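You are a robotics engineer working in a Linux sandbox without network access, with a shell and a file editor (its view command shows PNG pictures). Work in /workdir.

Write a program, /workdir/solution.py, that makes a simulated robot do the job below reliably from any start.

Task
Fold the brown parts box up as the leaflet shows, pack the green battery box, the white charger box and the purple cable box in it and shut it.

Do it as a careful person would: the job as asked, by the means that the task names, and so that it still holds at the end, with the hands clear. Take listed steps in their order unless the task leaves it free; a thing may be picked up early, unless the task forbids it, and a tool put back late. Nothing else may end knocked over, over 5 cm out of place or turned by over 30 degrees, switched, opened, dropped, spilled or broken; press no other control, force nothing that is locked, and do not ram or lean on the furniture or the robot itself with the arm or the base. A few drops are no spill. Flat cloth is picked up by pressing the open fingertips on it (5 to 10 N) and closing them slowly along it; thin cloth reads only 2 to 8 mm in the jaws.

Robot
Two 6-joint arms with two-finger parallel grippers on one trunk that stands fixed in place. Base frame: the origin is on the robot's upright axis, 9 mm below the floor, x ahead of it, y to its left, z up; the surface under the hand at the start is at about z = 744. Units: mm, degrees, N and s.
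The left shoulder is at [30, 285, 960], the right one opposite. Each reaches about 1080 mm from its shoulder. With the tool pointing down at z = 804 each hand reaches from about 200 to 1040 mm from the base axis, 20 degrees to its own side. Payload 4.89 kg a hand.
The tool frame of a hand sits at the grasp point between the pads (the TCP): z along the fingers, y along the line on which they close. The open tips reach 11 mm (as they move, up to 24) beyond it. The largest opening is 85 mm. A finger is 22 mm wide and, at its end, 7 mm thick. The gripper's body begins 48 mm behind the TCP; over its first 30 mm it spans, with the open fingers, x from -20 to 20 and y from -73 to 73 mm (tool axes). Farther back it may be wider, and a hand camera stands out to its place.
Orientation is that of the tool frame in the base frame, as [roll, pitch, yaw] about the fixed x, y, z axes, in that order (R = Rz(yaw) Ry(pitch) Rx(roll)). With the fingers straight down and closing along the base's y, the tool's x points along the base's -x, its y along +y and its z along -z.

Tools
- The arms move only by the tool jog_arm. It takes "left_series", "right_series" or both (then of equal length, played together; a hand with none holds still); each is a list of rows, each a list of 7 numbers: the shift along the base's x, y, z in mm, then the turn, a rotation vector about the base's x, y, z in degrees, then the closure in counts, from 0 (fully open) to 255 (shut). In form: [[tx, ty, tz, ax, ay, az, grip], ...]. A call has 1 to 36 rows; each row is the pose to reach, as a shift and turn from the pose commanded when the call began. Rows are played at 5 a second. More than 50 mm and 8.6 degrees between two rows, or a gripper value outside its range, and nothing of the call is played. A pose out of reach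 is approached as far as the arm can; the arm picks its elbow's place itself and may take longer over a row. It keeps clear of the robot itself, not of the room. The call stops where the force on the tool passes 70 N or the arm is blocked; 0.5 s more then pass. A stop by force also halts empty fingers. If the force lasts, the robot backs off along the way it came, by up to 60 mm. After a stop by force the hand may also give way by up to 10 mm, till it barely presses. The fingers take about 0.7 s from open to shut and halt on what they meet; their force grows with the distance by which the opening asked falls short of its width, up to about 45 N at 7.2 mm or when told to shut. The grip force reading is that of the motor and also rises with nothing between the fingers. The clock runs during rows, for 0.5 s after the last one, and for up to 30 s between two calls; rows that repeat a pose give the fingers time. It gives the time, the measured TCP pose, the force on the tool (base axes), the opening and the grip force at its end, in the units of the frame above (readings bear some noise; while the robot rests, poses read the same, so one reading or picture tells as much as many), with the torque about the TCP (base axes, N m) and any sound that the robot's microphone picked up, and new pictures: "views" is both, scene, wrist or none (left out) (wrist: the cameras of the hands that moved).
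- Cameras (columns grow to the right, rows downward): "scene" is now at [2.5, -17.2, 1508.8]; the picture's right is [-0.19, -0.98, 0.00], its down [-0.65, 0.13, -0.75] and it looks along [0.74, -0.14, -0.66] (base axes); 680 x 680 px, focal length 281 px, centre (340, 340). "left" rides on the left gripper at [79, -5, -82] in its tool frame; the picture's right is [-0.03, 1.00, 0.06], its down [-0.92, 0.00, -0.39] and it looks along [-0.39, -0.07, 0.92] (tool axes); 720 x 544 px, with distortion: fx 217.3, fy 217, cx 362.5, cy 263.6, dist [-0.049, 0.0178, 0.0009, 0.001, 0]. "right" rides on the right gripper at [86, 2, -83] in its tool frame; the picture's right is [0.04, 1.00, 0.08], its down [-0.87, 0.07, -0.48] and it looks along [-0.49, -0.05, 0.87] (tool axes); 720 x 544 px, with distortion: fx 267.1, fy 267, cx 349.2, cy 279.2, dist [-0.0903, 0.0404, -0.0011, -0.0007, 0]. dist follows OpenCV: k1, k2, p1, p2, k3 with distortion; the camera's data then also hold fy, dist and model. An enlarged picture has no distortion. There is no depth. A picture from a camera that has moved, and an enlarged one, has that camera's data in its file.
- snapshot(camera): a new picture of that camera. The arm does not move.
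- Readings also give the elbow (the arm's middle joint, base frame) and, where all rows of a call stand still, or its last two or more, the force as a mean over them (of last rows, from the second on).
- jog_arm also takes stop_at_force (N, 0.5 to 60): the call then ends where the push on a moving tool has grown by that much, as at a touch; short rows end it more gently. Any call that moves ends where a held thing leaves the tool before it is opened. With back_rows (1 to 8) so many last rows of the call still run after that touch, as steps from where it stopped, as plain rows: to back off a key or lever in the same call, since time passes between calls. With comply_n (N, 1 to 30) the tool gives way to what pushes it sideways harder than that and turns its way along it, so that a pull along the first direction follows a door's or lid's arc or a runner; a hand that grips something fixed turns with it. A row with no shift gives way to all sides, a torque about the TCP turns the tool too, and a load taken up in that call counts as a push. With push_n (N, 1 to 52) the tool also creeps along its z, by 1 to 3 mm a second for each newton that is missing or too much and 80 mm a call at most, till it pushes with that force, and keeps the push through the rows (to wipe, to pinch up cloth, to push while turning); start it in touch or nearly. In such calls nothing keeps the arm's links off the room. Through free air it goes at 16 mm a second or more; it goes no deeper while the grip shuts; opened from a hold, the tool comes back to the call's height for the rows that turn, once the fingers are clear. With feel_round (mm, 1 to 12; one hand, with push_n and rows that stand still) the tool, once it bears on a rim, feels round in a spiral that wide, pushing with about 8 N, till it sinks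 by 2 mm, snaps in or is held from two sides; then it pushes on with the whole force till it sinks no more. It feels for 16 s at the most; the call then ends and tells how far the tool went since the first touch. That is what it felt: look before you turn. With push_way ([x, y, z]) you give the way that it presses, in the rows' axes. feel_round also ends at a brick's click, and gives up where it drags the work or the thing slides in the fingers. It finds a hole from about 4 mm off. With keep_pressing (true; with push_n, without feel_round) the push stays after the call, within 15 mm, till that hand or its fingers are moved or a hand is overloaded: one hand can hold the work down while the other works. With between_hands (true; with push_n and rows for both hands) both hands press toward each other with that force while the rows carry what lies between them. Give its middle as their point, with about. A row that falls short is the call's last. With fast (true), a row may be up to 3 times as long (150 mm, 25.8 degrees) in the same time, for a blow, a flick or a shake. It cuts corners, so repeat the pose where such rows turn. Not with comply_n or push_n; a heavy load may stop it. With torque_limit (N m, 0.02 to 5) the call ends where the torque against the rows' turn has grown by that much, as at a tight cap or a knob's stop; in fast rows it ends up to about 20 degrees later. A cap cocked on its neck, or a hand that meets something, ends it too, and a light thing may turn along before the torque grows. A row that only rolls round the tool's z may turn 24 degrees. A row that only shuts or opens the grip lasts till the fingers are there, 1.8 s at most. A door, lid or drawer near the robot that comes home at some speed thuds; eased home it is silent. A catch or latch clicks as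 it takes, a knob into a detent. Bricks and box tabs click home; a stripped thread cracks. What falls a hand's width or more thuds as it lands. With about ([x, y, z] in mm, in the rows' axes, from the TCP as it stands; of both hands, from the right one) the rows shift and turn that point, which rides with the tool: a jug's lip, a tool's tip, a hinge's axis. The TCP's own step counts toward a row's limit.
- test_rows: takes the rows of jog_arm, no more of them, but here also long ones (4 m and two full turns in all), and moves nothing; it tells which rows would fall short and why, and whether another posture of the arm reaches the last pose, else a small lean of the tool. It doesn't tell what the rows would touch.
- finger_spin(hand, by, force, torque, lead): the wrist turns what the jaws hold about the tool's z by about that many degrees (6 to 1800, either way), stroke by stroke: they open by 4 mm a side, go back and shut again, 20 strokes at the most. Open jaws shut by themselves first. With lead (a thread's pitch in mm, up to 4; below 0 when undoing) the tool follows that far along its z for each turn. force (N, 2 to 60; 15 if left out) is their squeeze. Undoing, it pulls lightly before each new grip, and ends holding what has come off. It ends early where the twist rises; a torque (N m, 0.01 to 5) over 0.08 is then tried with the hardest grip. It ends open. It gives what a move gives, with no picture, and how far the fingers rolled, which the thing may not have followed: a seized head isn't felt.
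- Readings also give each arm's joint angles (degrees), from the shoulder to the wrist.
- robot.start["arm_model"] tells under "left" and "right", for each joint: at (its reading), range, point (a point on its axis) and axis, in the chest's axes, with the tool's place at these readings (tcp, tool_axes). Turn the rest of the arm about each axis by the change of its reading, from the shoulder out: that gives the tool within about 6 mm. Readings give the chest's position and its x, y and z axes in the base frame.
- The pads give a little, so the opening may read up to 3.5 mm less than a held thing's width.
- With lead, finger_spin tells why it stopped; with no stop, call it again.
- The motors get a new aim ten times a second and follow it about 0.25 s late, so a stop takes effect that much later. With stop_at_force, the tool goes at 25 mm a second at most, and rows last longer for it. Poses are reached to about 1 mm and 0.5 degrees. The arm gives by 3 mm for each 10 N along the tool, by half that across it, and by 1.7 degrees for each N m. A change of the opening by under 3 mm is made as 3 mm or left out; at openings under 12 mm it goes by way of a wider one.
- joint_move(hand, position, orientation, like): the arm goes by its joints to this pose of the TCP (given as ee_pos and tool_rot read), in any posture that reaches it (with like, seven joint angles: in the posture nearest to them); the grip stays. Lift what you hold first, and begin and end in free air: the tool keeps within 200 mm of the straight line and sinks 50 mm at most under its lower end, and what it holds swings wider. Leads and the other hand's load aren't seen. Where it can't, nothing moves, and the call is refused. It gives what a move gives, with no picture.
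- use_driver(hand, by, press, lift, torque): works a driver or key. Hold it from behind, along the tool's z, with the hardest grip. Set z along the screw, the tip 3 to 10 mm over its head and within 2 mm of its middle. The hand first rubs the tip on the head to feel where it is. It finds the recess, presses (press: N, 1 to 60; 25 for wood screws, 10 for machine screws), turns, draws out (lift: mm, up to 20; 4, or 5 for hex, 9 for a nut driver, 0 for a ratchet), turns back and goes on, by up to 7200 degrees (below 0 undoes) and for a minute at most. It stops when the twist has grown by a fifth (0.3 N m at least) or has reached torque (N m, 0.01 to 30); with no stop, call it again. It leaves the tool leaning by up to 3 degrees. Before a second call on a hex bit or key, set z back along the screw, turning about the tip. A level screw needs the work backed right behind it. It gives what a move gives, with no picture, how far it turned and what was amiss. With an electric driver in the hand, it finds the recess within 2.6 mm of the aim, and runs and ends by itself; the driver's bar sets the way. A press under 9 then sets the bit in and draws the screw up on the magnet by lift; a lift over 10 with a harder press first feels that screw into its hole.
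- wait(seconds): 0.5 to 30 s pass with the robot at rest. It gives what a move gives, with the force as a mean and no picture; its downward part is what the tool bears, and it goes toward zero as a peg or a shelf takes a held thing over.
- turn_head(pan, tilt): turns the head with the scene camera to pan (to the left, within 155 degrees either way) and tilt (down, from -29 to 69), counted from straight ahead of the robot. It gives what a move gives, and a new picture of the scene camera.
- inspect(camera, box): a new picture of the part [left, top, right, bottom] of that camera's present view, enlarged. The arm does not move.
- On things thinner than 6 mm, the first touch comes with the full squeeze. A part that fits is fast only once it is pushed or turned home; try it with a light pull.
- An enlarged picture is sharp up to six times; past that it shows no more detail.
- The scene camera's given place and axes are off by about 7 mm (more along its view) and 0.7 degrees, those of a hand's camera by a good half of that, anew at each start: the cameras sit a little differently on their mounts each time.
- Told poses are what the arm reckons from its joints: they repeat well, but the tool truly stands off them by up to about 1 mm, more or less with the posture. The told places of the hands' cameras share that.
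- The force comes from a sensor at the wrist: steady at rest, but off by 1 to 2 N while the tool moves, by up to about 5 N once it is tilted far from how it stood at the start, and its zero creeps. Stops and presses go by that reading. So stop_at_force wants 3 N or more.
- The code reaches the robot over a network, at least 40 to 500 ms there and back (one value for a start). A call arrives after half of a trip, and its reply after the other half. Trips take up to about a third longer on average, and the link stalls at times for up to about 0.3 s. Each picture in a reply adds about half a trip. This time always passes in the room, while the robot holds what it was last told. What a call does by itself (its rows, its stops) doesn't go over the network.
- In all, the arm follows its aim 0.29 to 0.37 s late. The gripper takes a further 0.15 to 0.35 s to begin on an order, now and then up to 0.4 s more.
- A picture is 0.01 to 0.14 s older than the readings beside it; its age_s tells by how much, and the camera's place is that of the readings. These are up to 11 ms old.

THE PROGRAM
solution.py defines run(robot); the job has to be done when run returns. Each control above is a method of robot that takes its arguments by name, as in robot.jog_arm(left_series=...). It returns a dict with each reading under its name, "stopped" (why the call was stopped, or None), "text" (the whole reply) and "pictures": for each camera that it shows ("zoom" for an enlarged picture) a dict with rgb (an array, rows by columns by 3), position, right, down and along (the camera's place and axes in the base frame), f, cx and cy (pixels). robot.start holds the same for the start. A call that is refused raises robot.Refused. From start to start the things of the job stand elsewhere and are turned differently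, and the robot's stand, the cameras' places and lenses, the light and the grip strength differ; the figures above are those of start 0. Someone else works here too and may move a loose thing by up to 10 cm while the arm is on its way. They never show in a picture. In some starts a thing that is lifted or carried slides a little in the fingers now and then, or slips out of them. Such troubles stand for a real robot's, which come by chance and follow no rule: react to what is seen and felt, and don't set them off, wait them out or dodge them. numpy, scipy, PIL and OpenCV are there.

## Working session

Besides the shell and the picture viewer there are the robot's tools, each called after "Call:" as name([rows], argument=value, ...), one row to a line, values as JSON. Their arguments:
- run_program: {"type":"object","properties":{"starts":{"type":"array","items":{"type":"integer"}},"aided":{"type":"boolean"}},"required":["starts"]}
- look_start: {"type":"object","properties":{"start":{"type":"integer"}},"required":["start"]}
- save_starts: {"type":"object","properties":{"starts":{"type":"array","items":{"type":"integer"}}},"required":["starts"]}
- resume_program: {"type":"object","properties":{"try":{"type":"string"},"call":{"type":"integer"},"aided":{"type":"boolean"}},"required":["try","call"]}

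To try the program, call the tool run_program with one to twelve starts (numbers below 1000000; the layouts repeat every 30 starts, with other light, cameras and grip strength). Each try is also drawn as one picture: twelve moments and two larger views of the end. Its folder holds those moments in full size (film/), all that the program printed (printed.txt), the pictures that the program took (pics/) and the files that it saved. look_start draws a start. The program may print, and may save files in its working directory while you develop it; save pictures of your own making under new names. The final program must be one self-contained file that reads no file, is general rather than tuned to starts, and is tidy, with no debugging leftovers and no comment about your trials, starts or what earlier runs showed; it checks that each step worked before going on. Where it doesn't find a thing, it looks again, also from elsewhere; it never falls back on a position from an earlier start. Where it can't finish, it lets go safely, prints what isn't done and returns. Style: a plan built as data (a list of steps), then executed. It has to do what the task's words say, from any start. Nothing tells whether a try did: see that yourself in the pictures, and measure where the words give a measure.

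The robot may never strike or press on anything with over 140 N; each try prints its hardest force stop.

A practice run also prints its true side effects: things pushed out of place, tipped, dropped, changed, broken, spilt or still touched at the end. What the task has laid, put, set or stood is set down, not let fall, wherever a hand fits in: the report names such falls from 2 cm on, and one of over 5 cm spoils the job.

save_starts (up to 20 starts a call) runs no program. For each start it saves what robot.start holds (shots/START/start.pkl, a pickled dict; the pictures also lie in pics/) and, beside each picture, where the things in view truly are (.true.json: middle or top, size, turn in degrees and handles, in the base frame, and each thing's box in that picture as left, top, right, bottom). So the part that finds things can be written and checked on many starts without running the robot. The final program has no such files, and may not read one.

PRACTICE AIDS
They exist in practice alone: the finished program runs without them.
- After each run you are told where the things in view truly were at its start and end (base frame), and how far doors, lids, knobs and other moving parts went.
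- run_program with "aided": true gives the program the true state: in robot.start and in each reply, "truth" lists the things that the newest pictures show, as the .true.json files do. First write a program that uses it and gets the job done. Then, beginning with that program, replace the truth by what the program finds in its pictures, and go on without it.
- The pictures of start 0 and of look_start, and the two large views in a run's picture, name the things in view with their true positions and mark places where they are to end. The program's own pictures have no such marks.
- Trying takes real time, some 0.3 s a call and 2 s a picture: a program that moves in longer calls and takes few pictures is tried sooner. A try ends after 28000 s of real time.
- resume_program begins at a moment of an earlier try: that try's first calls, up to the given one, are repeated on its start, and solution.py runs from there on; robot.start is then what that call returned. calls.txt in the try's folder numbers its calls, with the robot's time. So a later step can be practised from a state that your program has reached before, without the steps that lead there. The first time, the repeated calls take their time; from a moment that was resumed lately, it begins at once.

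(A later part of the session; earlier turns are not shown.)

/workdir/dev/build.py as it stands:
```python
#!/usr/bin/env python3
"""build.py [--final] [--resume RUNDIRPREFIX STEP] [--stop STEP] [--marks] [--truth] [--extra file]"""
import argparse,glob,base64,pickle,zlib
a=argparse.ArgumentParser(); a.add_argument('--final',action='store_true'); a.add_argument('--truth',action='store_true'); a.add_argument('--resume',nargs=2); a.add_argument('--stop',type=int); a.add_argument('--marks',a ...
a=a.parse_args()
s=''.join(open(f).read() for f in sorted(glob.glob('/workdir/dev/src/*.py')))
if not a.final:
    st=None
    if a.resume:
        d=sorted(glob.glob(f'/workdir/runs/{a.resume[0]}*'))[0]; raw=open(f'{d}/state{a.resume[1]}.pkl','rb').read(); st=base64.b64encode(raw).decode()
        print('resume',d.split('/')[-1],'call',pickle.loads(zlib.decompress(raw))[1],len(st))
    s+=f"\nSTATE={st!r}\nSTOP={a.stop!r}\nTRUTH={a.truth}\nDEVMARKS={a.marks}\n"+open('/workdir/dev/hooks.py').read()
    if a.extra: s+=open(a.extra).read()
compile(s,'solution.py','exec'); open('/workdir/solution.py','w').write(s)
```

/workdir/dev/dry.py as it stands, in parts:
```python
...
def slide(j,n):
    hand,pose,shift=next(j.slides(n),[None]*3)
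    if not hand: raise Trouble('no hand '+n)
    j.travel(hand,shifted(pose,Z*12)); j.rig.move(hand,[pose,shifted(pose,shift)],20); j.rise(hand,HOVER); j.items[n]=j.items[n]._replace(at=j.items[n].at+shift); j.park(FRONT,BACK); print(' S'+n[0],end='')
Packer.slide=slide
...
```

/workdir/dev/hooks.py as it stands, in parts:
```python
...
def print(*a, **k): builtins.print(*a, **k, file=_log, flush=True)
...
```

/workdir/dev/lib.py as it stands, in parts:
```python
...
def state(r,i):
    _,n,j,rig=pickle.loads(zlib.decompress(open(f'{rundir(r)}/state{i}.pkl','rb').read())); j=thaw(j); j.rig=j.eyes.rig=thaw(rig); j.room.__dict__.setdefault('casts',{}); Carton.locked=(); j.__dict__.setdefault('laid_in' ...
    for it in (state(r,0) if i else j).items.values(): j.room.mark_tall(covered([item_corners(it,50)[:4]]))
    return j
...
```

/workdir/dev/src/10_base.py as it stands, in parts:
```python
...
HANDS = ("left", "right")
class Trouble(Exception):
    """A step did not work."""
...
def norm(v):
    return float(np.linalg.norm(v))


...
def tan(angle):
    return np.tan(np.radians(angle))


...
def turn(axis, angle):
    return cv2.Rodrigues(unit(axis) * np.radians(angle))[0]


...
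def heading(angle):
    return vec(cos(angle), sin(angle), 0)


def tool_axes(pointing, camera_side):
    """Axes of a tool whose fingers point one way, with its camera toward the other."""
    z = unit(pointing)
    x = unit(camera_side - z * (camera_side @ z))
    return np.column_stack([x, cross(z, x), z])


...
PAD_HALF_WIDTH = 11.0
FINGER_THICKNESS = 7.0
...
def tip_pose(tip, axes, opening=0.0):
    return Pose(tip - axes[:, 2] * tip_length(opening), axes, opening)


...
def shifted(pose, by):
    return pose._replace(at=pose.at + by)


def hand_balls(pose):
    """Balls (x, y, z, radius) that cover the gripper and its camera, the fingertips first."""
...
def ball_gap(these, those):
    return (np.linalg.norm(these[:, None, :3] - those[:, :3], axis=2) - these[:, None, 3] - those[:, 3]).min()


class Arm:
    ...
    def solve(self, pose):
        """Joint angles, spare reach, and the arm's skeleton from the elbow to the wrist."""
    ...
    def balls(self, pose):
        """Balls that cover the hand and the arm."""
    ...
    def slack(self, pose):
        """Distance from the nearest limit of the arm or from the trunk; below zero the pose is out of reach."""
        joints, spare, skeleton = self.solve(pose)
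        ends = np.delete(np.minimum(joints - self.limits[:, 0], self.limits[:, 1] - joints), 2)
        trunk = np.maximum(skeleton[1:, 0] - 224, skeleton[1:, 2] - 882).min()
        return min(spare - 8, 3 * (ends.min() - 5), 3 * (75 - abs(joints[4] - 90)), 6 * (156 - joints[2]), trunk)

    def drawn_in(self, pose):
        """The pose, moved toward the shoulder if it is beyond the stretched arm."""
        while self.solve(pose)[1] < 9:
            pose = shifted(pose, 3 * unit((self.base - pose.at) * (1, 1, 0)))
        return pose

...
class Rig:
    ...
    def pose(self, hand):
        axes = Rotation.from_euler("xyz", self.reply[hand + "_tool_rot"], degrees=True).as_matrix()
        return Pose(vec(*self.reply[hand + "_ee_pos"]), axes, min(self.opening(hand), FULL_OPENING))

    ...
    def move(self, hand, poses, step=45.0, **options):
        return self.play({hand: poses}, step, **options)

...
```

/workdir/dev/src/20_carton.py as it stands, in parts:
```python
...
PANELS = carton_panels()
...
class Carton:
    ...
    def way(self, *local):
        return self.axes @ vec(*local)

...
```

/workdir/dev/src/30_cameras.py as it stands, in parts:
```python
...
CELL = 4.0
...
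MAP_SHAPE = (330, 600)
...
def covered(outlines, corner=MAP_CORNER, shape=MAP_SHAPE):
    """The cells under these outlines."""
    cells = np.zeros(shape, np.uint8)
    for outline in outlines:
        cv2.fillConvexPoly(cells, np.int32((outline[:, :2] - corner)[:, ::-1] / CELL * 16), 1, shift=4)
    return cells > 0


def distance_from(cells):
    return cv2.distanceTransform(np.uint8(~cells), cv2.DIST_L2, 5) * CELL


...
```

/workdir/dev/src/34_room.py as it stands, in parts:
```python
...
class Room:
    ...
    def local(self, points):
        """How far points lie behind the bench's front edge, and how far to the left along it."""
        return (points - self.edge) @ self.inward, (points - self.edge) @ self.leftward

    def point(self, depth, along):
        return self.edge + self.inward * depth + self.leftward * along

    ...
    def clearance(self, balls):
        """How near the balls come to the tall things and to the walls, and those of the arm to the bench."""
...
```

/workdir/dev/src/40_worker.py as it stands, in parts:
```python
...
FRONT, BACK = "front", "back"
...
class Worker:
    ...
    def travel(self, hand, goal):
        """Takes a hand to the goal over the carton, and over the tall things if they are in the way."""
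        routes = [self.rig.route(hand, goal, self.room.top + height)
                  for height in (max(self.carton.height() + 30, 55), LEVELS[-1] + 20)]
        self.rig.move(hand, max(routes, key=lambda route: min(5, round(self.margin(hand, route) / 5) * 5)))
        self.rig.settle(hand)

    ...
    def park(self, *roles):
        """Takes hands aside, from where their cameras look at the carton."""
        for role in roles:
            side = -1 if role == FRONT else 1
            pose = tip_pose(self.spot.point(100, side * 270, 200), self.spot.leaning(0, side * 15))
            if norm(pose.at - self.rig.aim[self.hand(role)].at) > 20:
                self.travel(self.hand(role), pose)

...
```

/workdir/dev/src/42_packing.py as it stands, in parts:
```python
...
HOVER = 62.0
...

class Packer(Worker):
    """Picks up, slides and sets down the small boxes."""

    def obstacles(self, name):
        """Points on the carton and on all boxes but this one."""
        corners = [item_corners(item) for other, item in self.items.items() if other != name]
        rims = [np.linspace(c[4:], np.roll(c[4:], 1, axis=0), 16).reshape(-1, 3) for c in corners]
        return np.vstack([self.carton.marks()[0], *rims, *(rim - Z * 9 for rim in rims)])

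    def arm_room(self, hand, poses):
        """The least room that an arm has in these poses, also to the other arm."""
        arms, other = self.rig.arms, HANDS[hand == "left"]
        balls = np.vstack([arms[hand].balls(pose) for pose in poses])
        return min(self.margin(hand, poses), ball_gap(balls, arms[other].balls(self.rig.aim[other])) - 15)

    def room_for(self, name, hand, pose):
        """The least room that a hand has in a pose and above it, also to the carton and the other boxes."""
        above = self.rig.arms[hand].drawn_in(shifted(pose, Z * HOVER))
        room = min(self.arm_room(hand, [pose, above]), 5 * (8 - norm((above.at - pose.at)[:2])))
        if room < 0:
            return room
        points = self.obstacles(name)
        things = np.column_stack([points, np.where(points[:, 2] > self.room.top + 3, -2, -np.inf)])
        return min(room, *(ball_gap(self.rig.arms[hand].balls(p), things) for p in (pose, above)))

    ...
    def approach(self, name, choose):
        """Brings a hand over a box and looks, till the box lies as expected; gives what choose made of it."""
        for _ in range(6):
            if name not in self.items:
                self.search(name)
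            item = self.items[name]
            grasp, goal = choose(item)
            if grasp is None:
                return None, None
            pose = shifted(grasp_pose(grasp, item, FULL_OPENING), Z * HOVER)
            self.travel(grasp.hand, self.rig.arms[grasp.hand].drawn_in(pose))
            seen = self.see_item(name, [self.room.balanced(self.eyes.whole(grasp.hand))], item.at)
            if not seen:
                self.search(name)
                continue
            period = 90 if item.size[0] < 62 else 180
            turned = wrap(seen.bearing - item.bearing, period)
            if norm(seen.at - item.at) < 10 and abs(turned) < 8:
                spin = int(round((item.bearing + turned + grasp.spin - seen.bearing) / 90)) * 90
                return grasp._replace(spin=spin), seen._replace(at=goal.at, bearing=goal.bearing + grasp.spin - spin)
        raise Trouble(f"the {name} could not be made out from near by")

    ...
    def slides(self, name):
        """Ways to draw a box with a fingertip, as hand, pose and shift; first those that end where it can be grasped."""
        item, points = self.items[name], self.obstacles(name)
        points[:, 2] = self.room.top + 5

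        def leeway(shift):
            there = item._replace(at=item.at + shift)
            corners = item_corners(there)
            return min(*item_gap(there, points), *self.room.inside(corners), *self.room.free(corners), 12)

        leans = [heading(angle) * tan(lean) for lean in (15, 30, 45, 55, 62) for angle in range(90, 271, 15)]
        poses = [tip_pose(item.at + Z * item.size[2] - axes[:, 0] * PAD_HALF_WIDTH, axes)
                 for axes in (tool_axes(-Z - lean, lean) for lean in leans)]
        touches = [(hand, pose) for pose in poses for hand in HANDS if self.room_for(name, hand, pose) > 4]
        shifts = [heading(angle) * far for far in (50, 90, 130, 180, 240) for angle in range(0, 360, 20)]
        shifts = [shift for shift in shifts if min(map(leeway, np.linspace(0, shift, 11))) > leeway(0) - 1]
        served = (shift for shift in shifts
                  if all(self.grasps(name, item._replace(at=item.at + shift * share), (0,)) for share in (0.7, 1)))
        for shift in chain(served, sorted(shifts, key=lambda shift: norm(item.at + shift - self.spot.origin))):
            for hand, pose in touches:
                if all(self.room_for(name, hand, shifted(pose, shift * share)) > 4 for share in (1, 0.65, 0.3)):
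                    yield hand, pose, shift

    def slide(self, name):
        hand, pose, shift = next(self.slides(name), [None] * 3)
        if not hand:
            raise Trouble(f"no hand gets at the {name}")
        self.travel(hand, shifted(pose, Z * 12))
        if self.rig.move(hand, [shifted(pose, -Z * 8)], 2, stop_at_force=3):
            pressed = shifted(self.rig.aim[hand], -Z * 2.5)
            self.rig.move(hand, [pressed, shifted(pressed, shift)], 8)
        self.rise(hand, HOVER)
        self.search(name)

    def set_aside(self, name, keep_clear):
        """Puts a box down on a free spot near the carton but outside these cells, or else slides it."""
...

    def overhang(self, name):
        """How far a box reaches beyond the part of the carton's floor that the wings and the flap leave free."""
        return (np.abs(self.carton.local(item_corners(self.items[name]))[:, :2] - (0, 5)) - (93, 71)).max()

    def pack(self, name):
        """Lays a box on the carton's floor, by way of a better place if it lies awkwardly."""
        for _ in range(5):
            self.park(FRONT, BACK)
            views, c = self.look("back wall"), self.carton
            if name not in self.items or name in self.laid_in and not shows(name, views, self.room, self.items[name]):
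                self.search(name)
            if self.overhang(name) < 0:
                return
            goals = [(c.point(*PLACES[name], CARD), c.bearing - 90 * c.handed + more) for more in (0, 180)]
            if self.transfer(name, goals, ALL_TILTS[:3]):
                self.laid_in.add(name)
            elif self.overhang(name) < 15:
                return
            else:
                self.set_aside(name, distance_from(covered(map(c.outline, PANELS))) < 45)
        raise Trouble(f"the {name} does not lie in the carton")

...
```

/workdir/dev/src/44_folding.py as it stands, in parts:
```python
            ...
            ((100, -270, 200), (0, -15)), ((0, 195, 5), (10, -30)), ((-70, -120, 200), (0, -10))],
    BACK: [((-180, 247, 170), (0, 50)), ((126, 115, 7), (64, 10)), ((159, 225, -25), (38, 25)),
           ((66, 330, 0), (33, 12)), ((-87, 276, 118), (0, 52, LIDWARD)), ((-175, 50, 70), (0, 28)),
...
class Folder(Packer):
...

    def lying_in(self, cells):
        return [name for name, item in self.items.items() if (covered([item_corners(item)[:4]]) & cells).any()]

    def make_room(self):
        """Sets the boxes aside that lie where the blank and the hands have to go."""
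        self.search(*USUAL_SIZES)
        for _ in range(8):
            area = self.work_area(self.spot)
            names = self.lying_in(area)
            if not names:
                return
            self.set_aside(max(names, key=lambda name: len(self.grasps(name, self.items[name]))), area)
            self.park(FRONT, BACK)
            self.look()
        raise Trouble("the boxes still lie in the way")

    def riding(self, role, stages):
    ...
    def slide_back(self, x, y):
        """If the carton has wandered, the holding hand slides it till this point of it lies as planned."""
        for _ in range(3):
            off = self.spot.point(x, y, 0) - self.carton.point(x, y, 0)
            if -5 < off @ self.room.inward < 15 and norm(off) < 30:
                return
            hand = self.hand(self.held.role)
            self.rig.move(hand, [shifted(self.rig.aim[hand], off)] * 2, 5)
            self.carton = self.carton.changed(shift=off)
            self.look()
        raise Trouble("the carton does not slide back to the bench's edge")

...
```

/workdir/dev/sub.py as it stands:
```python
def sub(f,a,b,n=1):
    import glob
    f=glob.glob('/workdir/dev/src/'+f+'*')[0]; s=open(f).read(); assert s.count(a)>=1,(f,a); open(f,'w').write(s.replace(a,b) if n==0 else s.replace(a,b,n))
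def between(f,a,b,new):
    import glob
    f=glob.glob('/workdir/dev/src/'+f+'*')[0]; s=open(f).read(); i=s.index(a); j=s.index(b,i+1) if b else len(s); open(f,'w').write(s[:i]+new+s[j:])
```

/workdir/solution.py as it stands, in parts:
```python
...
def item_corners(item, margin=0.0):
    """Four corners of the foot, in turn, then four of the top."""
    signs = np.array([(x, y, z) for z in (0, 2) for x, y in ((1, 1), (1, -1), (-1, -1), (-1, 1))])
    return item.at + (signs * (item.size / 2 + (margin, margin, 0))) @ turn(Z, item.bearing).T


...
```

```bash
cd /workdir && cat > /tmp/e.py <<'E'
exec(open('/workdir/dev/sub.py').read())
sub('42','''class Packer(Worker):''','''def touch_pose(item, lean, roll, opening):
    """The pose in which the lowest corner of the fingertips rests on a box's top."""
    axes = tool_axes(-Z - lean, lean) @ turn(Z, roll)
    corner = axes @ (np.sign(axes[2]) * (PAD_HALF_WIDTH, opening / 2 + FINGER_THICKNESS, 0))
    return tip_pose(item.at + Z * item.size[2] + corner, axes, opening)


class Packer(Worker):''')
sub('42','''        room = min(self.arm_room(hand, [pose, above]), 5 * (8 - norm((above.at - pose.at)[:2])))
''','''        room = min(self.arm_room(hand, [pose, above]), 5 * (8 - norm((above.at - pose.at)[:2])),
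                   (hand_balls(pose)[8:] @ (0, 0, 1, -1)).min() - self.room.top)
''')
between('42','''        leans = [heading(angle) * tan(lean) for lean in (15''','''        shifts = [heading(angle) * far''','''        poses = [touch_pose(item, heading(angle) * tan(lean), roll, opening)
                 for opening in (0, FULL_OPENING) for lean in (15, 30, 45, 55, 62) for angle in range(90, 271, 10)
                 for roll in (10, 90, -90, 155, -155)]
        rated = [(min(self.room_for(name, hand, pose), 20), hand, pose) for pose in poses for hand in HANDS]
        touches = [touch[1:] for touch in sorted(rated, key=lambda touch: -touch[0])[:80] if touch[0] > 4]
''')
sub('44','''    BACK: [((-180, 247, 170), (0, 50)), ((126''','''    BACK: [((-180, 247, 170), (0, 50)), ((-185, 245, 70), (0, 50)), ((126''')
E
python3 /tmp/e.py; cat > /tmp/a.py <<'E'
exec(open('/workdir/dev/lib.py').read())
for r,i in (('031_start32',20),('032_start62',20)):
  j=state(r,i); n='green battery box'; it=j.items[n]; res=[]; t0=time.time()
  for o in (0,85):
   for lean in (45,55,62):
    for angle in range(110,211,10):
      for roll in (10,90,-90,155,-155): res.append((round(j.room_for(n,'right',touch_pose(it,heading(angle)*tan(lean),roll,o))),o,lean,angle,roll))
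  print(r,i,sorted(res)[::-1][:8]); h,p,s=next(j.slides(n),[None]*3); print(h,p and p.opening,s,time.time()-t0)
E
python3 /tmp/a.py
```

```text
031_start32 20 [(-13, 0, 62, 130, -155), (-14, 0, 62, 170, 10), (-14, 0, 62, 170, -90), (-14, 0, 62, 170, -155), (-14, 0, 62, 130, 10), (-15, 0, 62, 170, 155), (-15, 0, 62, 170, 90), (-17, 0, 55, 170, 90)]
None None None 12.917206048965454
032_start62 20 [(-18, 0, 62, 170, 90), (-18, 0, 62, 170, -90), (-19, 0, 62, 170, 10), (-19, 0, 62, 170, -155), (-19, 0, 62, 130, 10), (-19, 0, 62, 130, -155), (-20, 0, 62, 170, 155), (-20, 0, 62, 130, -90)]
None None None 13.740730285644531
```

```bash
cd /workdir && cat > /tmp/a.py <<'E'
exec(open('/workdir/dev/lib.py').read())
j=state('032_start62',20); n='green battery box'; it=j.items[n]; R=j.room; arm=j.rig.arms['right']; P=j.obstacles(n); P=np.c_[P,np.where(P[:,2]>R.top+3,-2,-np.inf)]
for lean in (38,45,50,55,62):
    out=[]
    for angle in range(140,191,10):
        p=max((touch_pose(it,heading(angle)*tan(lean),roll,85) for roll in (155,-155)),key=lambda p:p.at[1]); b=arm.balls(p)
        out.append(f"{arm.slack(p):3.0f}/{R.clearance(b):3.0f}/{R.clearance(arm.balls(shifted(p,Z*62))):3.0f}/{ball_gap(b,P):3.0f}/{j.room_for(n,'right',p):3.0f}")
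    print(lean,' | '.join(out))
print(arm.solve(p)[0],R.local(p.at))
E
python3 /tmp/a.py
```

```text
38 -43/-71/-71/125/-185 | -26/-93/-77/116/-95 | -11/-92/-81/113/-92 |   2/-92/-82/115/-92 |  11/-82/-82/123/-82 |  -4/-77/-77/134/-77
45 -33/-63/-63/ 95/-125 | -14/-68/-81/ 86/-80 |   3/-66/-88/ 83/-88 |  17/-65/-77/ 88/-77 |  26/-63/-63/ 99/-63 |  -0/-57/-57/114/-57
50 -28/-52/-52/ 74/-95 |  -8/-48/-73/ 64/-72 |  11/-46/-79/ 61/-79 |  25/-45/-65/ 68/-65 |  27/-45/-55/ 82/-55 |   3/-46/-47/100/-47
55 -26/-30/-45/ 51/-80 |  -4/-27/-64/ 41/-64 |  15/-28/-68/ 39/-68 |  31/-24/-56/ 48/-56 |  29/-24/-43/ 65/-43 |   7/-39/-42/ 88/-42
62 -27/ -6/-33/ 20/-65 |  -3/-15/-55/  9/-55 |  18/-23/-55/  8/-55 |  35/ -8/-48/ 21/-48 |  32/ -4/-35/ 45/-35 |  13/-44/-44/ 75/-44
[ -12.2   79.7   44.   183.8   70.5 -165.8] (np.float64(401.5527955178275), np.float64(-393.28828155027145))
```

```bash
cd /workdir && cat > /tmp/e.py <<'E'
exec(open('/workdir/dev/sub.py').read())
between('42','def touch_pose(','class Packer(Worker):','''def touch_pose(item, along, lean, roll):
    """The pose in which the lowest corner of the shut fingertips rests on a box, so far along it from its middle."""
    axes = tool_axes(-Z - lean, lean) @ turn(Z, roll)
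    corner = axes @ (np.sign(axes[2].round(6)) * (PAD_HALF_WIDTH, FINGER_THICKNESS, 0))
    return tip_pose(item.at + heading(item.bearing) * along + Z * item.size[2] + corner, axes)


class OutOfReach(Trouble):
    """No hand gets at a box."""


''')
sub('42','''        above = self.rig.arms[hand].drawn_in(shifted(pose, Z * HOVER))
        room = min(''','''        if self.rig.arms[hand].slack(pose) < 0:
            return -1
        above = self.rig.arms[hand].drawn_in(shifted(pose, Z * HOVER))
        room = min(''')
between('42','''        poses = [touch_pose(item''','''        rated = [(min(self.room_for(name, hand, pose), 20)''','''        poses = [touch_pose(item, share * (item.size[0] / 2 - 18), heading(angle) * tan(lean), roll)
                 for share in (0, 1, -1) for lean in (15, 30, 45, 55, 60, 63) for angle in range(96, 271, 8)
                 for roll in ((0,) if lean < 50 else (155, -155))]
''')
sub('42','''            raise Trouble(f"no hand gets at the {name}")''','''            raise OutOfReach(f"no hand gets at the {name}")''')
sub('42','''    def overhang(self, name):''','''    def lying_in(self, cells):
        return [name for name, item in self.items.items() if (covered([item_corners(item)[:4]]) & cells).any()]

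    def fetch(self, name):
        """Brings a box to a handier place, or else clears away another one that is in the arm's way."""
        by_carton = distance_from(covered(map(self.carton.outline, PANELS))) < 45
        try:
            self.set_aside(name, by_carton)
        except OutOfReach:
            by_box = distance_from(covered([item_corners(self.items[name])[:4]])) < 350
            others = [other for other in self.lying_in(by_box) if other != name and self.overhang(other) > 0]
            if not others:
                raise
            self.set_aside(others[0], by_carton | by_box)

    def overhang(self, name):''')
sub('42','''                self.set_aside(name, distance_from(covered(map(c.outline, PANELS))) < 45)''','''                self.fetch(name)''')
sub('42','''        for _ in range(5):
            self.park(FRONT, BACK)
            views, c''','''        for _ in range(6):
            self.park(FRONT, BACK)
            views, c''')
between('44','''    def lying_in(self, cells):''','''    def make_room(self):''','')
E
python3 /tmp/e.py; time (timeout 500 python3 dev/dry.py 3 031_start32 > /tmp/o1 2>&1 & timeout 500 python3 dev/dry.py 3 032_start62 > /tmp/o2 2>&1; wait); cat /tmp/o1 /tmp/o2
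```

```text
 031_start32  spot 687,149 p [7] B slack 3 [21] TROUBLE no hand green battery box [22] B slack 3 [24] TROUBLE no hand green battery box
 032_start62  spot 685,160 p [7] B slack -3 [21] TROUBLE no hand green battery box [24] TROUBLE no hand green battery box
real	0m7.632s
user	0m14.589s
sys	0m0.157s
```

```bash
cd /workdir && cat > /tmp/a.py <<'E'
exec(open('/workdir/dev/lib.py').read())
j=state('032_start62',20); n='green battery box'; it=j.items[n]; R=j.room; arm=j.rig.arms['right']; del j.items['white charger box']; P=j.obstacles(n); P=np.c_[P,np.where(P[:,2]>R.top+3,-2,-np.inf)]
for al in (0,31,-31):
  for lean in (60,63,66):
    out=[]
    for angle in range(152,185,8):
        p=touch_pose(it,al,heading(angle)*tan(lean),155); b=arm.balls(p)
        out.append(f"{arm.slack(p):3.0f}/{R.clearance(b):3.0f}/{R.clearance(arm.balls(shifted(p,Z*62))):3.0f}/{(b[14:,2]-b[14:,3]).min()-R.top:3.0f}/{j.room_for(n,'right',p):3.0f}")
    print(al,lean,' | '.join(out))
p=touch_pose(it,0,heading(168)*tan(63),155); b=arm.balls(shifted(p,Z*62)); g=[R.clearance(x[None]) for x in b]; k=np.argsort(g)[:4]; print(k,np.array(g)[k],np.array(R.local(b[k,:3])).T,b[k,2]-R.top)
E
python3 /tmp/a.py
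```

```text
0 60   9/ -2/-42/ 29/-42 |  25/  7/-32/ 27/-32 |  41/ -5/-23/ 27/-23 |  56/-31/-31/ 27/-31 |  63/-63/-63/ 28/-63
0 63  12/ -2/-41/ 14/-41 |  27/ 11/-29/ 13/-29 |  41/ -2/-19/ 12/-19 |  55/-30/-30/ 12/-30 |  62/-62/-62/ 13/-62
0 66  15/ -1/-27/ -1/-27 |  29/ -2/-26/ -2/-26 |  42/ -2/-19/ -2/-19 |  54/-30/-30/ -2/-30 |  61/-58/-58/ -2/-58
31 60  12/  6/-19/ 28/-19 |  28/ -4/ -6/ 27/ -6 |  44/-29/-29/ 27/-29 |  59/-50/-50/ 27/-50 |  75/-66/-78/ 28/-78
31 63  14/ 13/-18/ 14/-18 |  29/ -5/ -6/ 13/ -6 |  44/-24/-26/ 12/-26 |  58/-44/-50/ 12/-50 |  73/-58/-76/ 13/-76
31 66  17/ -1/-17/ -1/-17 |  31/ -6/ -7/ -2/ -7 |  44/-20/-26/ -2/-26 |  57/-34/-51/ -2/-51 |  70/-52/-74/ -1/-74
-31 60   6/-20/-56/ 29/-56 |  23/-15/-54/ 27/-54 |  35/ -6/-46/ 27/-46 |  40/-12/-40/ 27/-40 |  40/-44/-44/ 27/-44
-31 63   9/-15/-42/ 14/-42 |  25/-11/-41/ 13/-41 |  35/ -6/-40/ 12/-40 |  40/-12/-39/ 12/-39 |  40/-44/-44/ 13/-44
-31 66  11/-12/-27/ -1/-27 |  24/-11/-26/ -2/-26 |  34/ -2/-26/ -2/-26 |  39/ -8/-26/ -2/-26 |  39/-44/-44/ -2/-44
[26 28 27 25] [-18.6 -18.  -10.6  -5.8] [[ 110.3 -460.6]
 [ 103.1 -491. ]
 [  98.4 -510.5]
 [ 122.2 -410.6]] [122.2 122.2 122.2 122.2]
```

```bash
cd /workdir && cat > /tmp/e.py <<'E'
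exec(open('/workdir/dev/sub.py').read())
sub('42','''    def room_for(self, name, hand, pose):''','''    def room_for(self, name, hand, pose, hover=HOVER):''')
sub('42','''drawn_in(shifted(pose, Z * HOVER))
        room = min(''','''drawn_in(shifted(pose, Z * hover))
        room = min(''')
sub('42','''class OutOfReach(''','''def short_of(pose):
    """Where a leaning hand comes down before it goes ahead to a pose."""
    return shifted(pose, Z * 12 - pose.axes[:, 2] * (90, 90, 0))


class OutOfReach(''')
sub('42','''        rated = [(min(self.room_for(name, hand, pose), 20), hand, pose) for pose in poses for hand in HANDS]
''','''        rated = [(min(self.room_for(name, hand, pose, 12), self.room_for(name, hand, short_of(pose)), 20), hand, pose)
                 for pose in poses for hand in HANDS]
''')
sub('42','''                if all(self.room_for(name, hand, shifted(pose, shift * share)) > 4 for share in (1, 0.65, 0.3)):
''','''                if all(self.room_for(name, hand, shifted(pose, shift * share), hover) > 4
                       for share, hover in ((1, HOVER), (0.75, 0), (0.5, 0), (0.25, 0))):
''')
sub('42','''        self.travel(hand, shifted(pose, Z * 12))
        if self.rig.move(hand, [shifted(pose, -Z * 8)]''','''        self.travel(hand, short_of(pose))
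        self.rig.move(hand, [shifted(pose, Z * 12)], 15)
        if self.rig.move(hand, [shifted(pose, -Z * 8)]''')
for f in ('dry','mc'):
    s=open(f'/workdir/dev/{f}.py').read().replace("j.travel(hand,shifted(pose,Z*12)); j.rig.move(hand,[pose,","j.travel(hand,short_of(pose)); j.rig.move(hand,[shifted(pose,Z*12),pose,"); open(f'/workdir/dev/{f}.py','w').write(s)
E
python3 /tmp/e.py; time (timeout 500 python3 dev/dry.py 3 031_start32 > /tmp/o1 2>&1 & timeout 500 python3 dev/dry.py 3 032_start62 > /tmp/o2 2>&1; wait); cat /tmp/o1 /tmp/o2; ls runs | tr '\n' ' ' | tail -c 700
```

```text
 031_start32  spot 687,149 p [7] B slack 3 Sg [21] B room -1 [22] B slack 3
 032_start62  spot 685,160 p [7] B slack -3 Sg Sg003_start0 004_start0 005_start0 006_start0 007_start0 008_start0 009_start0 010_start0 011_start0 012_start0 013_start0 014_start0 015_start0 016_start0 017_start0 018_start0 019_start0 020_start0 021_start0 022_start0 023_start0 024_start0 025_start0 026_start1 026_start10 026_start12 026_start17 026_start20 026_start25 026_start4 026_start7 027_start1 027_start20 028_start1 028_start20 029_start37 029_start42 029_start47 029_start53 029_start55 029_start57 029_start58 030_start20 031_start32 031_start33 031_start35 031_start36 031_start43 031_start46 031_start53 031_start58 032_start30 032_start34 032_start38 032_start39 032_start40 032_start41 032_start44 032_start62 
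real	0m11.760s
user	0m18.911s
sys	0m0.148s
```

```bash
cd /workdir; grep -B9 -A8 "slide back" runs/032_start44/log.txt | cut -c1-170; echo; grep -B9 -A12 "stands at" runs/032_start41/log.txt | cut -c1-170; (timeout 550 python3 dev/dry.py -2 029_start37 029_start42 029_start47 029_start55 029_start57 030_start20 031_start33 031_start35 031_start36 031_start43 > /tmp/o1 2>&1 & timeout 550 python3 dev/dry.py -2 031_start46 031_start53 031_start58 032_start30 032_start34 032_start38 032_start39 032_start40 032_start41 032_start44 > /tmp/o2 2>&1; wait); cat /tmp/o1 /tmp/o2
```

```text
[15 fold_ear 209 t398] 
  look 218 a97 bw=28
[16 lift_back_wall 218 t420] 
  look 230 a97 mv 8,-1,3 floor=25 bw=25 fwg=48
  look 236 a97 fwg=94
[17 fold_far_wing 236 t461] 
  look 240 a97 mv -7,4,0 err 2,0,1
  look 244 a99 mv -6,4,0 err 2,1,1
  look 248 a98 mv -5,3,0 err 2,0,1
fold the flap: the carton does not slide back to the bench's edge
  look 270 a95 mv 3,0,2 flap=51
[18 lift 270 t510] 
  look 279 a96 err 2,1,0 nwg=91
[19 lift 279 t533] 
  look 293 a95 floor=0 bw=29
[20 rock_back 293 t562] 
  pick 301 green  right 0 0 w46.8 ask44.3 got46.7 17.3N
[21 pack 313 t599] 

  look 146 a94 mv -5,-1,0
  look 158 a89 wt=56
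[10 lift 158 t242] 
  look 163 a89 mv 4,1,0
  look 174 a94 fw=46 wt=46
[11 lift 174 t266] 
   STOP 190 stopped in row 3 (left hand): the held thing left the tool; the commanded pose i
   STOP 192 stopped in row 3 (left hand): the held thing left the tool; the commanded pose i
  look 205 a85 fw=50 wt=58 iw=42!98 ns=78 nfe=78!88 fs=78 ffe=78!95
roll the inner wall over the ears: the front wall stands at 48 degrees
  look 216 a84 iw=42!103
  look 239 a89 mv 1,3,0 fw=90 wt=83 iw=96 ns=90 nfe=90 fs=89 ffe=90
[12 roll_front_wall 239 t376] 
   NOTE 245 heard click, click
  look 250 a89 wt=88 iw=91
[13 seat_tabs 250 t393] 
  look 264 a97 nbe=90
[14 fold_ear 264 t417] 
  look 271 a99 fbe=92
[15 fold_ear 271 t434] 
  look 280 a97 bw=28
[16 lift_back_wall 280 t452] 
/workdir/dev/src/30_cameras.py:105: RuntimeWarning: overflow encountered in multiply
  return cv2.distanceTransform(np.uint8(~cells), cv2.DIST_L2, 5) * CELL

 029_start37  spot 664,96 g
 029_start42  spot 636,93 
 029_start47  spot 656,12 
 029_start55  spot 670,125 pw Sp
 029_start57  spot 732,-21 gp
 030_start20  spot 642,76 g
 031_start33  spot 731,9 g
 031_start35  spot 717,38 
 031_start36  spot 675,53 g
 031_start43  spot 669,-119 
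 031_start46  spot 641,-46 p
 031_start53  spot 626,66 g
 031_start58  spot 624,75 g
 032_start30  spot 665,56 pw
 032_start34  spot 696,44 g
 032_start38  spot 721,-51 
 032_start39  spot 660,116 g Sg Sg
 032_start40  spot 655,205 p
 032_start41  spot 678,17 p Sw
 032_start44  spot 681,59 
```

```bash
cd /workdir && cat > /tmp/e.py <<'E'
exec(open('/workdir/dev/sub.py').read())
sub('30','return cv2.distanceTransform(np.uint8(~cells), cv2.DIST_L2, 5) * CELL','return np.minimum(cv2.distanceTransform(np.uint8(~cells), cv2.DIST_L2, 5), max(MAP_SHAPE)) * CELL')
between('44','''        for _ in range(3):
            off = self.spot.point''','''            hand = self.hand(self.held.role)''','''        for allowed in (5, 5, 7, 10):
            off = self.spot.point(x, y, 0) - self.carton.point(x, y, 0)
            if -allowed < off @ self.room.inward < 15 and norm(off) < 30:
                return
''')
E
python3 /tmp/e.py; for d in runs/03[12]_*; do echo -n "$(basename $d | cut -c10-):"; awk '/^\[2 /{a=$3} /^\[3 /{printf "%d ", $3-a}' $d/log.txt; done; python3 dev/build.py
```

```text
32:30 33:30 35:30 36:31 43:30 46:29 53:32 58:31 30:31 34:32 38:39:32 40:32 41:31 44:31 62:29 
```

Call:
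run_program(starts=[60,92,68,70,45,48,49,51,52,54,59], aided=true)

```text
start 60: the program ran to its end; ended at 747 s after 429 calls; force stops 0; side effects: none; picture: runs/033_start60/film.png
truly, at the start (base frame, mm): brown parts box middle [780.0, -43.0, 745.0], turned -168.0 degrees; green battery box middle [773.0, -473.0, 753.0], turned 139.0 degrees; brown parts box inside top [780.0, -44.0, 746.0], turned -168.0 degrees; white charger box middle [879.0, 243.0, 756.0], turned -28.0 degrees; purple cable box middle [957.0, -370.0, 754.0], turned 86.0 degrees; brown parts box right front ear middle [634.0, 35.0, 745.0], turned to -0.0 degrees (shut 90.0, open 0.0); brown parts box right lid wing middle [708.0, -274.0, 745.0], turned to 0.0 degrees (shut 90.0, open 0.0); brown parts box right back ear middle [677.0, -172.0, 745.0], turned to 0.0 degrees (shut 90.0, open 0.0); brown parts box inner wall middle [746.0, 116.0, 745.0], turned to -0.0 degrees (shut 90.0, open 0.0); brown parts box wall top middle [752.0, 89.0, 745.0], turned to -0.0 degrees (shut 90.0, open 0.0); brown parts box right side middle [655.0, -69.0, 745.0], turned to 0.0 degrees (shut 90.0, open 0.0); brown parts box front wall middle [758.0, 61.0, 745.0], turned to -0.0 degrees (shut 90.0, open 0.0); brown parts box lid middle [823.0, -246.0, 745.0], turned to 0.0 degrees (shut 90.0, open 0.0); brown parts box back wall middle [802.0, -146.0, 745.0], turned to -0.0 degrees (shut 90.0, open 0.0); brown parts box lid flap middle [843.0, -342.0, 745.0], turned to 0.0 degrees (shut 90.0, open 0.0)
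truly, at the end (base frame, mm): brown parts box wall top middle [726.0, 185.0, 797.0], turned to 88.8 degrees (shut 90.0, open 0.0); brown parts box front wall middle [726.0, 187.0, 771.0], turned to 89.5 degrees (shut 90.0, open 0.0); brown parts box inner wall middle [726.0, 182.0, 772.0], turned to 90.5 degrees (shut 90.0, open 0.0); brown parts box lid flap middle [727.0, 179.0, 772.0], turned to 86.6 degrees (shut 90.0, open 0.0); brown parts box right lid wing middle [641.0, 92.0, 775.0], turned to 89.6 degrees (shut 90.0, open 0.0); brown parts box right side middle [637.0, 94.0, 771.0], turned to 89.4 degrees (shut 90.0, open 0.0); brown parts box right back ear middle [676.0, 21.0, 771.0], turned to 89.6 degrees (shut 90.0, open 0.0); brown parts box lid middle [738.0, 103.0, 796.0], turned to 93.3 degrees (shut 90.0, open 0.0); brown parts box back wall middle [749.0, 28.0, 771.0], turned to 87.8 degrees (shut 90.0, open 0.0); brown parts box left side middle [837.0, 123.0, 771.0], turned to 89.4 degrees (shut 90.0, open 0.0)
truly, parts that move: brown parts box right front ear turns from 90 (shut) to 0 (open) degrees: -0 at the start, -19.8 to 140 on the way, 89.6 at the end; brown parts box right lid wing turns from 90 (shut) to 0 (open) degrees: 0 at the start, 0 to 167.4 on the way, 89.6 at the end; brown parts box right back ear turns from 90 (shut) to 0 (open) degrees: 0 at the start, -19.8 to 171.6 on the way, 89.6 at the end; brown parts box inner wall turns from 90 (shut) to 0 (open) degrees: -0 at the start, -0 to 106.4 on the way, 90.5 at the end; brown parts box wall top turns from 90 (shut) to 0 (open) degrees: -0 at the start, -0 to 113.8 on the way, 88.8 at the end; brown parts box right side turns from 90 (shut) to 0 (open) degrees: 0 at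 the start, 0 to 147 on the way, 89.4 at the end; brown parts box front wall turns from 90 (shut) to 0 (open) degrees: -0 at the start, -0 to 94.6 on the way, 89.5 at the end; brown parts box lid turns from 90 (shut) to 0 (open) degrees: 0 at the start, -2 to 93.3 on the way, 93.3 at the end

start 92: the program ran to its end; ended at 673 s after 358 calls; force stops 0; side effects: none; picture: runs/033_start92/film.png
truly, at the start (base frame, mm): brown parts box middle [820.0, 93.0, 744.0], turned 153.0 degrees; green battery box middle [1077.0, -462.0, 750.0], turned 130.0 degrees; brown parts box inside top [820.0, 92.0, 745.0], turned 153.0 degrees; white charger box middle [832.0, -312.0, 755.0], turned 4.0 degrees; purple cable box middle [915.0, 361.0, 752.0], turned 51.0 degrees; brown parts box lid flap middle [682.0, -179.0, 744.0], turned to 0.0 degrees (shut 90.0, open 0.0); brown parts box lid middle [727.0, -92.0, 744.0], turned to -0.0 degrees (shut 90.0, open 0.0); brown parts box left lid wing middle [830.0, -148.0, 744.0], turned to 0.0 degrees (shut 90.0, open 0.0); alcohol spray bottle middle [877.0, -532.0, 846.0], turned 162.0 degrees; brown parts box right lid wing middle [620.0, -42.0, 744.0], turned to 0.0 degrees (shut 90.0, open 0.0); brown parts box right side middle [707.0, 151.0, 744.0], turned to 0.0 degrees (shut 90.0, open 0.0); brown parts box right front ear middle [755.0, 246.0, 744.0], turned to -0.0 degrees (shut 90.0, open 0.0); brown parts box right back ear middle [660.0, 57.0, 744.0], turned to 0.0 degrees (shut 90.0, open 0.0); brown parts box back wall middle [773.0, -1.0, 744.0], turned to -0.0 degrees (shut 90.0, open 0.0); brown parts box left back ear middle [886.0, -57.0, 744.0], turned to 0.0 degrees (shut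 90.0, open 0.0); brown parts box front wall middle [868.0, 188.0, 744.0], turned to -0.0 degrees (shut 90.0, open 0.0)
truly, at the end (base frame, mm): brown parts box middle [755.0, 186.0, 744.0], turned -175.0 degrees; green battery box middle [1077.0, -462.0, 750.0], turned 130.0 degrees; brown parts box inside top [755.0, 185.0, 745.0], turned -175.0 degrees; white charger box middle [832.0, -312.0, 755.0], turned 4.0 degrees; purple cable box middle [940.0, 337.0, 752.0], turned 94.0 degrees; brown parts box right lid wing middle [675.0, -8.0, 824.0], turned to 90.2 degrees (shut 90.0, open 0.0); brown parts box lid flap middle [779.0, -77.0, 862.0], turned to 50.6 degrees (shut 90.0, open 0.0); brown parts box lid middle [772.0, -6.0, 804.0], turned to -0.5 degrees (shut 90.0, open 0.0); brown parts box wall top middle [748.0, 263.0, 796.0], turned to 89.7 degrees (shut 90.0, open 0.0); brown parts box front wall middle [748.0, 266.0, 770.0], turned to 89.5 degrees (shut 90.0, open 0.0); brown parts box inner wall middle [748.0, 260.0, 770.0], turned to 89.5 degrees (shut 90.0, open 0.0); brown parts box right back ear middle [689.0, 103.0, 769.0], turned to 90.7 degrees (shut 90.0, open 0.0); brown parts box right side middle [654.0, 177.0, 770.0], turned to 89.7 degrees (shut 90.0, open 0.0); brown parts box left lid wing middle [868.0, 9.0, 824.0], turned to 90.8 degrees (shut 90.0, open 0.0); brown parts box back wall middle [764.0, 84.0, 756.0], turned to 28.6 degrees (shut 90.0, open 0.0); brown parts box left back ear middle [835.0, 115.0, 770.0], turned to 87.5 degrees (shut 90.0, open 0.0)
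truly, parts that move: brown parts box lid flap turns from 90 (shut) to 0 (open) degrees: 0 at the start, 0 to 99.6 on the way, 50.6 at the end; brown parts box lid turns from 90 (shut) to 0 (open) degrees: -0 at the start, -1.9 to 0.7 on the way, -0.5 at the end; brown parts box left lid wing turns from 90 (shut) to 0 (open) degrees: 0 at the start, 0 to 171 on the way, 90.8 at the end; brown parts box right lid wing turns from 90 (shut) to 0 (open) degrees: 0 at the start, 0 to 169.3 on the way, 90.2 at the end; brown parts box right side turns from 90 (shut) to 0 (open) degrees: 0 at the start, 0 to 146.3 on the way, 89.7 at the end; brown parts box right front ear turns from 90 (shut) to 0 (open) degrees: -0 at the start, -18.1 to 141.3 on the way, 89.6 at the end; brown parts box right back ear turns from 90 (shut) to 0 (open) degrees: 0 at the start, -18.1 to 172 on the way, 90.7 at the end; brown parts box back wall turns from 90 (shut) to 0 (open) degrees: -0 at the start, -0.1 to 87.9 on the way, 28.6 at the end

start 68: the program ran to its end; ended at 709 s after 361 calls; force stops 0; side effects: none; picture: runs/033_start68/film.png
truly, at the start (base frame, mm): brown parts box middle [804.0, -107.0, 731.0], turned 158.0 degrees; green battery box middle [800.0, 237.0, 739.0], turned 4.0 degrees; brown parts box inside top [804.0, -108.0, 732.0], turned 158.0 degrees; white charger box middle [841.0, -463.0, 742.0], turned 92.0 degrees; purple cable box middle [891.0, -636.0, 739.0], turned -13.0 degrees; brown parts box lid flap middle [689.0, -390.0, 731.0], turned to 0.0 degrees (shut 90.0, open 0.0); brown parts box right lid wing middle [616.0, -258.0, 731.0], turned to 0.0 degrees (shut 90.0, open 0.0); brown parts box lid middle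 [726.0, -299.0, 731.0], turned to -0.0 degrees (shut 90.0, open 0.0); brown parts box right side middle [687.0, -59.0, 731.0], turned to 0.0 degrees (shut 90.0, open 0.0); brown parts box right front ear middle [727.0, 40.0, 731.0], turned to -0.0 degrees (shut 90.0, open 0.0); brown parts box right back ear middle [648.0, -156.0, 731.0], turned to 0.0 degrees (shut 90.0, open 0.0); brown parts box left lid wing middle [834.0, -347.0, 731.0], turned to 0.0 degrees (shut 90.0, open 0.0); brown parts box back wall middle [765.0, -205.0, 731.0], turned to -0.0 degrees (shut 90.0, open 0.0); brown parts box front wall middle [844.0, -9.0, 731.0], turned to -0.0 degrees (shut 90.0, open 0.0); brown parts box wall top middle [855.0, 17.0, 731.0], turned to -0.0 degrees (shut 90.0, open 0.0); brown parts box inner wall middle [866.0, 43.0, 731.0], turned to -0.0 degrees (shut 90.0, open 0.0)
truly, at the end (base frame, mm): brown parts box wall top middle [797.0, 109.0, 783.0], turned to 88.6 degrees (shut 90.0, open 0.0); brown parts box front wall middle [797.0, 111.0, 757.0], turned to 89.5 degrees (shut 90.0, open 0.0); brown parts box inner wall middle [797.0, 106.0, 758.0], turned to 90.6 degrees (shut 90.0, open 0.0); brown parts box lid flap middle [797.0, 103.0, 758.0], turned to 86.5 degrees (shut 90.0, open 0.0); brown parts box right lid wing middle [698.0, 31.0, 761.0], turned to 89.7 degrees (shut 90.0, open 0.0); brown parts box right side middle [694.0, 33.0, 757.0], turned to 89.4 degrees (shut 90.0, open 0.0); brown parts box lid middle [796.0, 26.0, 782.0], turned to 93.4 degrees (shut 90.0, open 0.0); brown parts box back wall middle [794.0, -49.0, 757.0], turned to 87.8 degrees (shut 90.0, open 0.0); brown parts box left side middle [897.0, 30.0, 757.0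], turned to 89.4 degrees (shut 90.0, open 0.0); alcohol spray bottle middle [1069.0, 320.0, 834.0], turned -140.0 degrees
truly, parts that move: brown parts box lid flap turns from 90 (shut) to 0 (open) degrees: 0 at the start, 0 to 100.7 on the way, 86.5 at the end; brown parts box right lid wing turns from 90 (shut) to 0 (open) degrees: 0 at the start, 0 to 168.9 on the way, 89.7 at the end; brown parts box lid turns from 90 (shut) to 0 (open) degrees: -0 at the start, -2 to 93.4 on the way, 93.4 at the end; brown parts box right side turns from 90 (shut) to 0 (open) degrees: 0 at the start, 0 to 146.5 on the way, 89.4 at the end; brown parts box right front ear turns from 90 (shut) to 0 (open) degrees: -0 at the start, -18.6 to 138.8 on the way, 89.6 at the end; brown parts box right back ear turns from 90 (shut) to 0 (open) degrees: 0 at the start, -18.6 to 171.3 on the way, 89.6 at the end; brown parts box left lid wing turns from 90 (shut) to 0 (open) degrees: 0 at the start, 0 to 170.6 on the way, 90.8 at the end; brown parts box back wall turns from 90 (shut) to 0 (open) degrees: -0 at the start, -0.1 to 90.5 on the way, 87.8 at the end

start 70: the program ran to its end; ended at 766 s after 443 calls; force stops 0; side effects: none; picture: runs/033_start70/film.png
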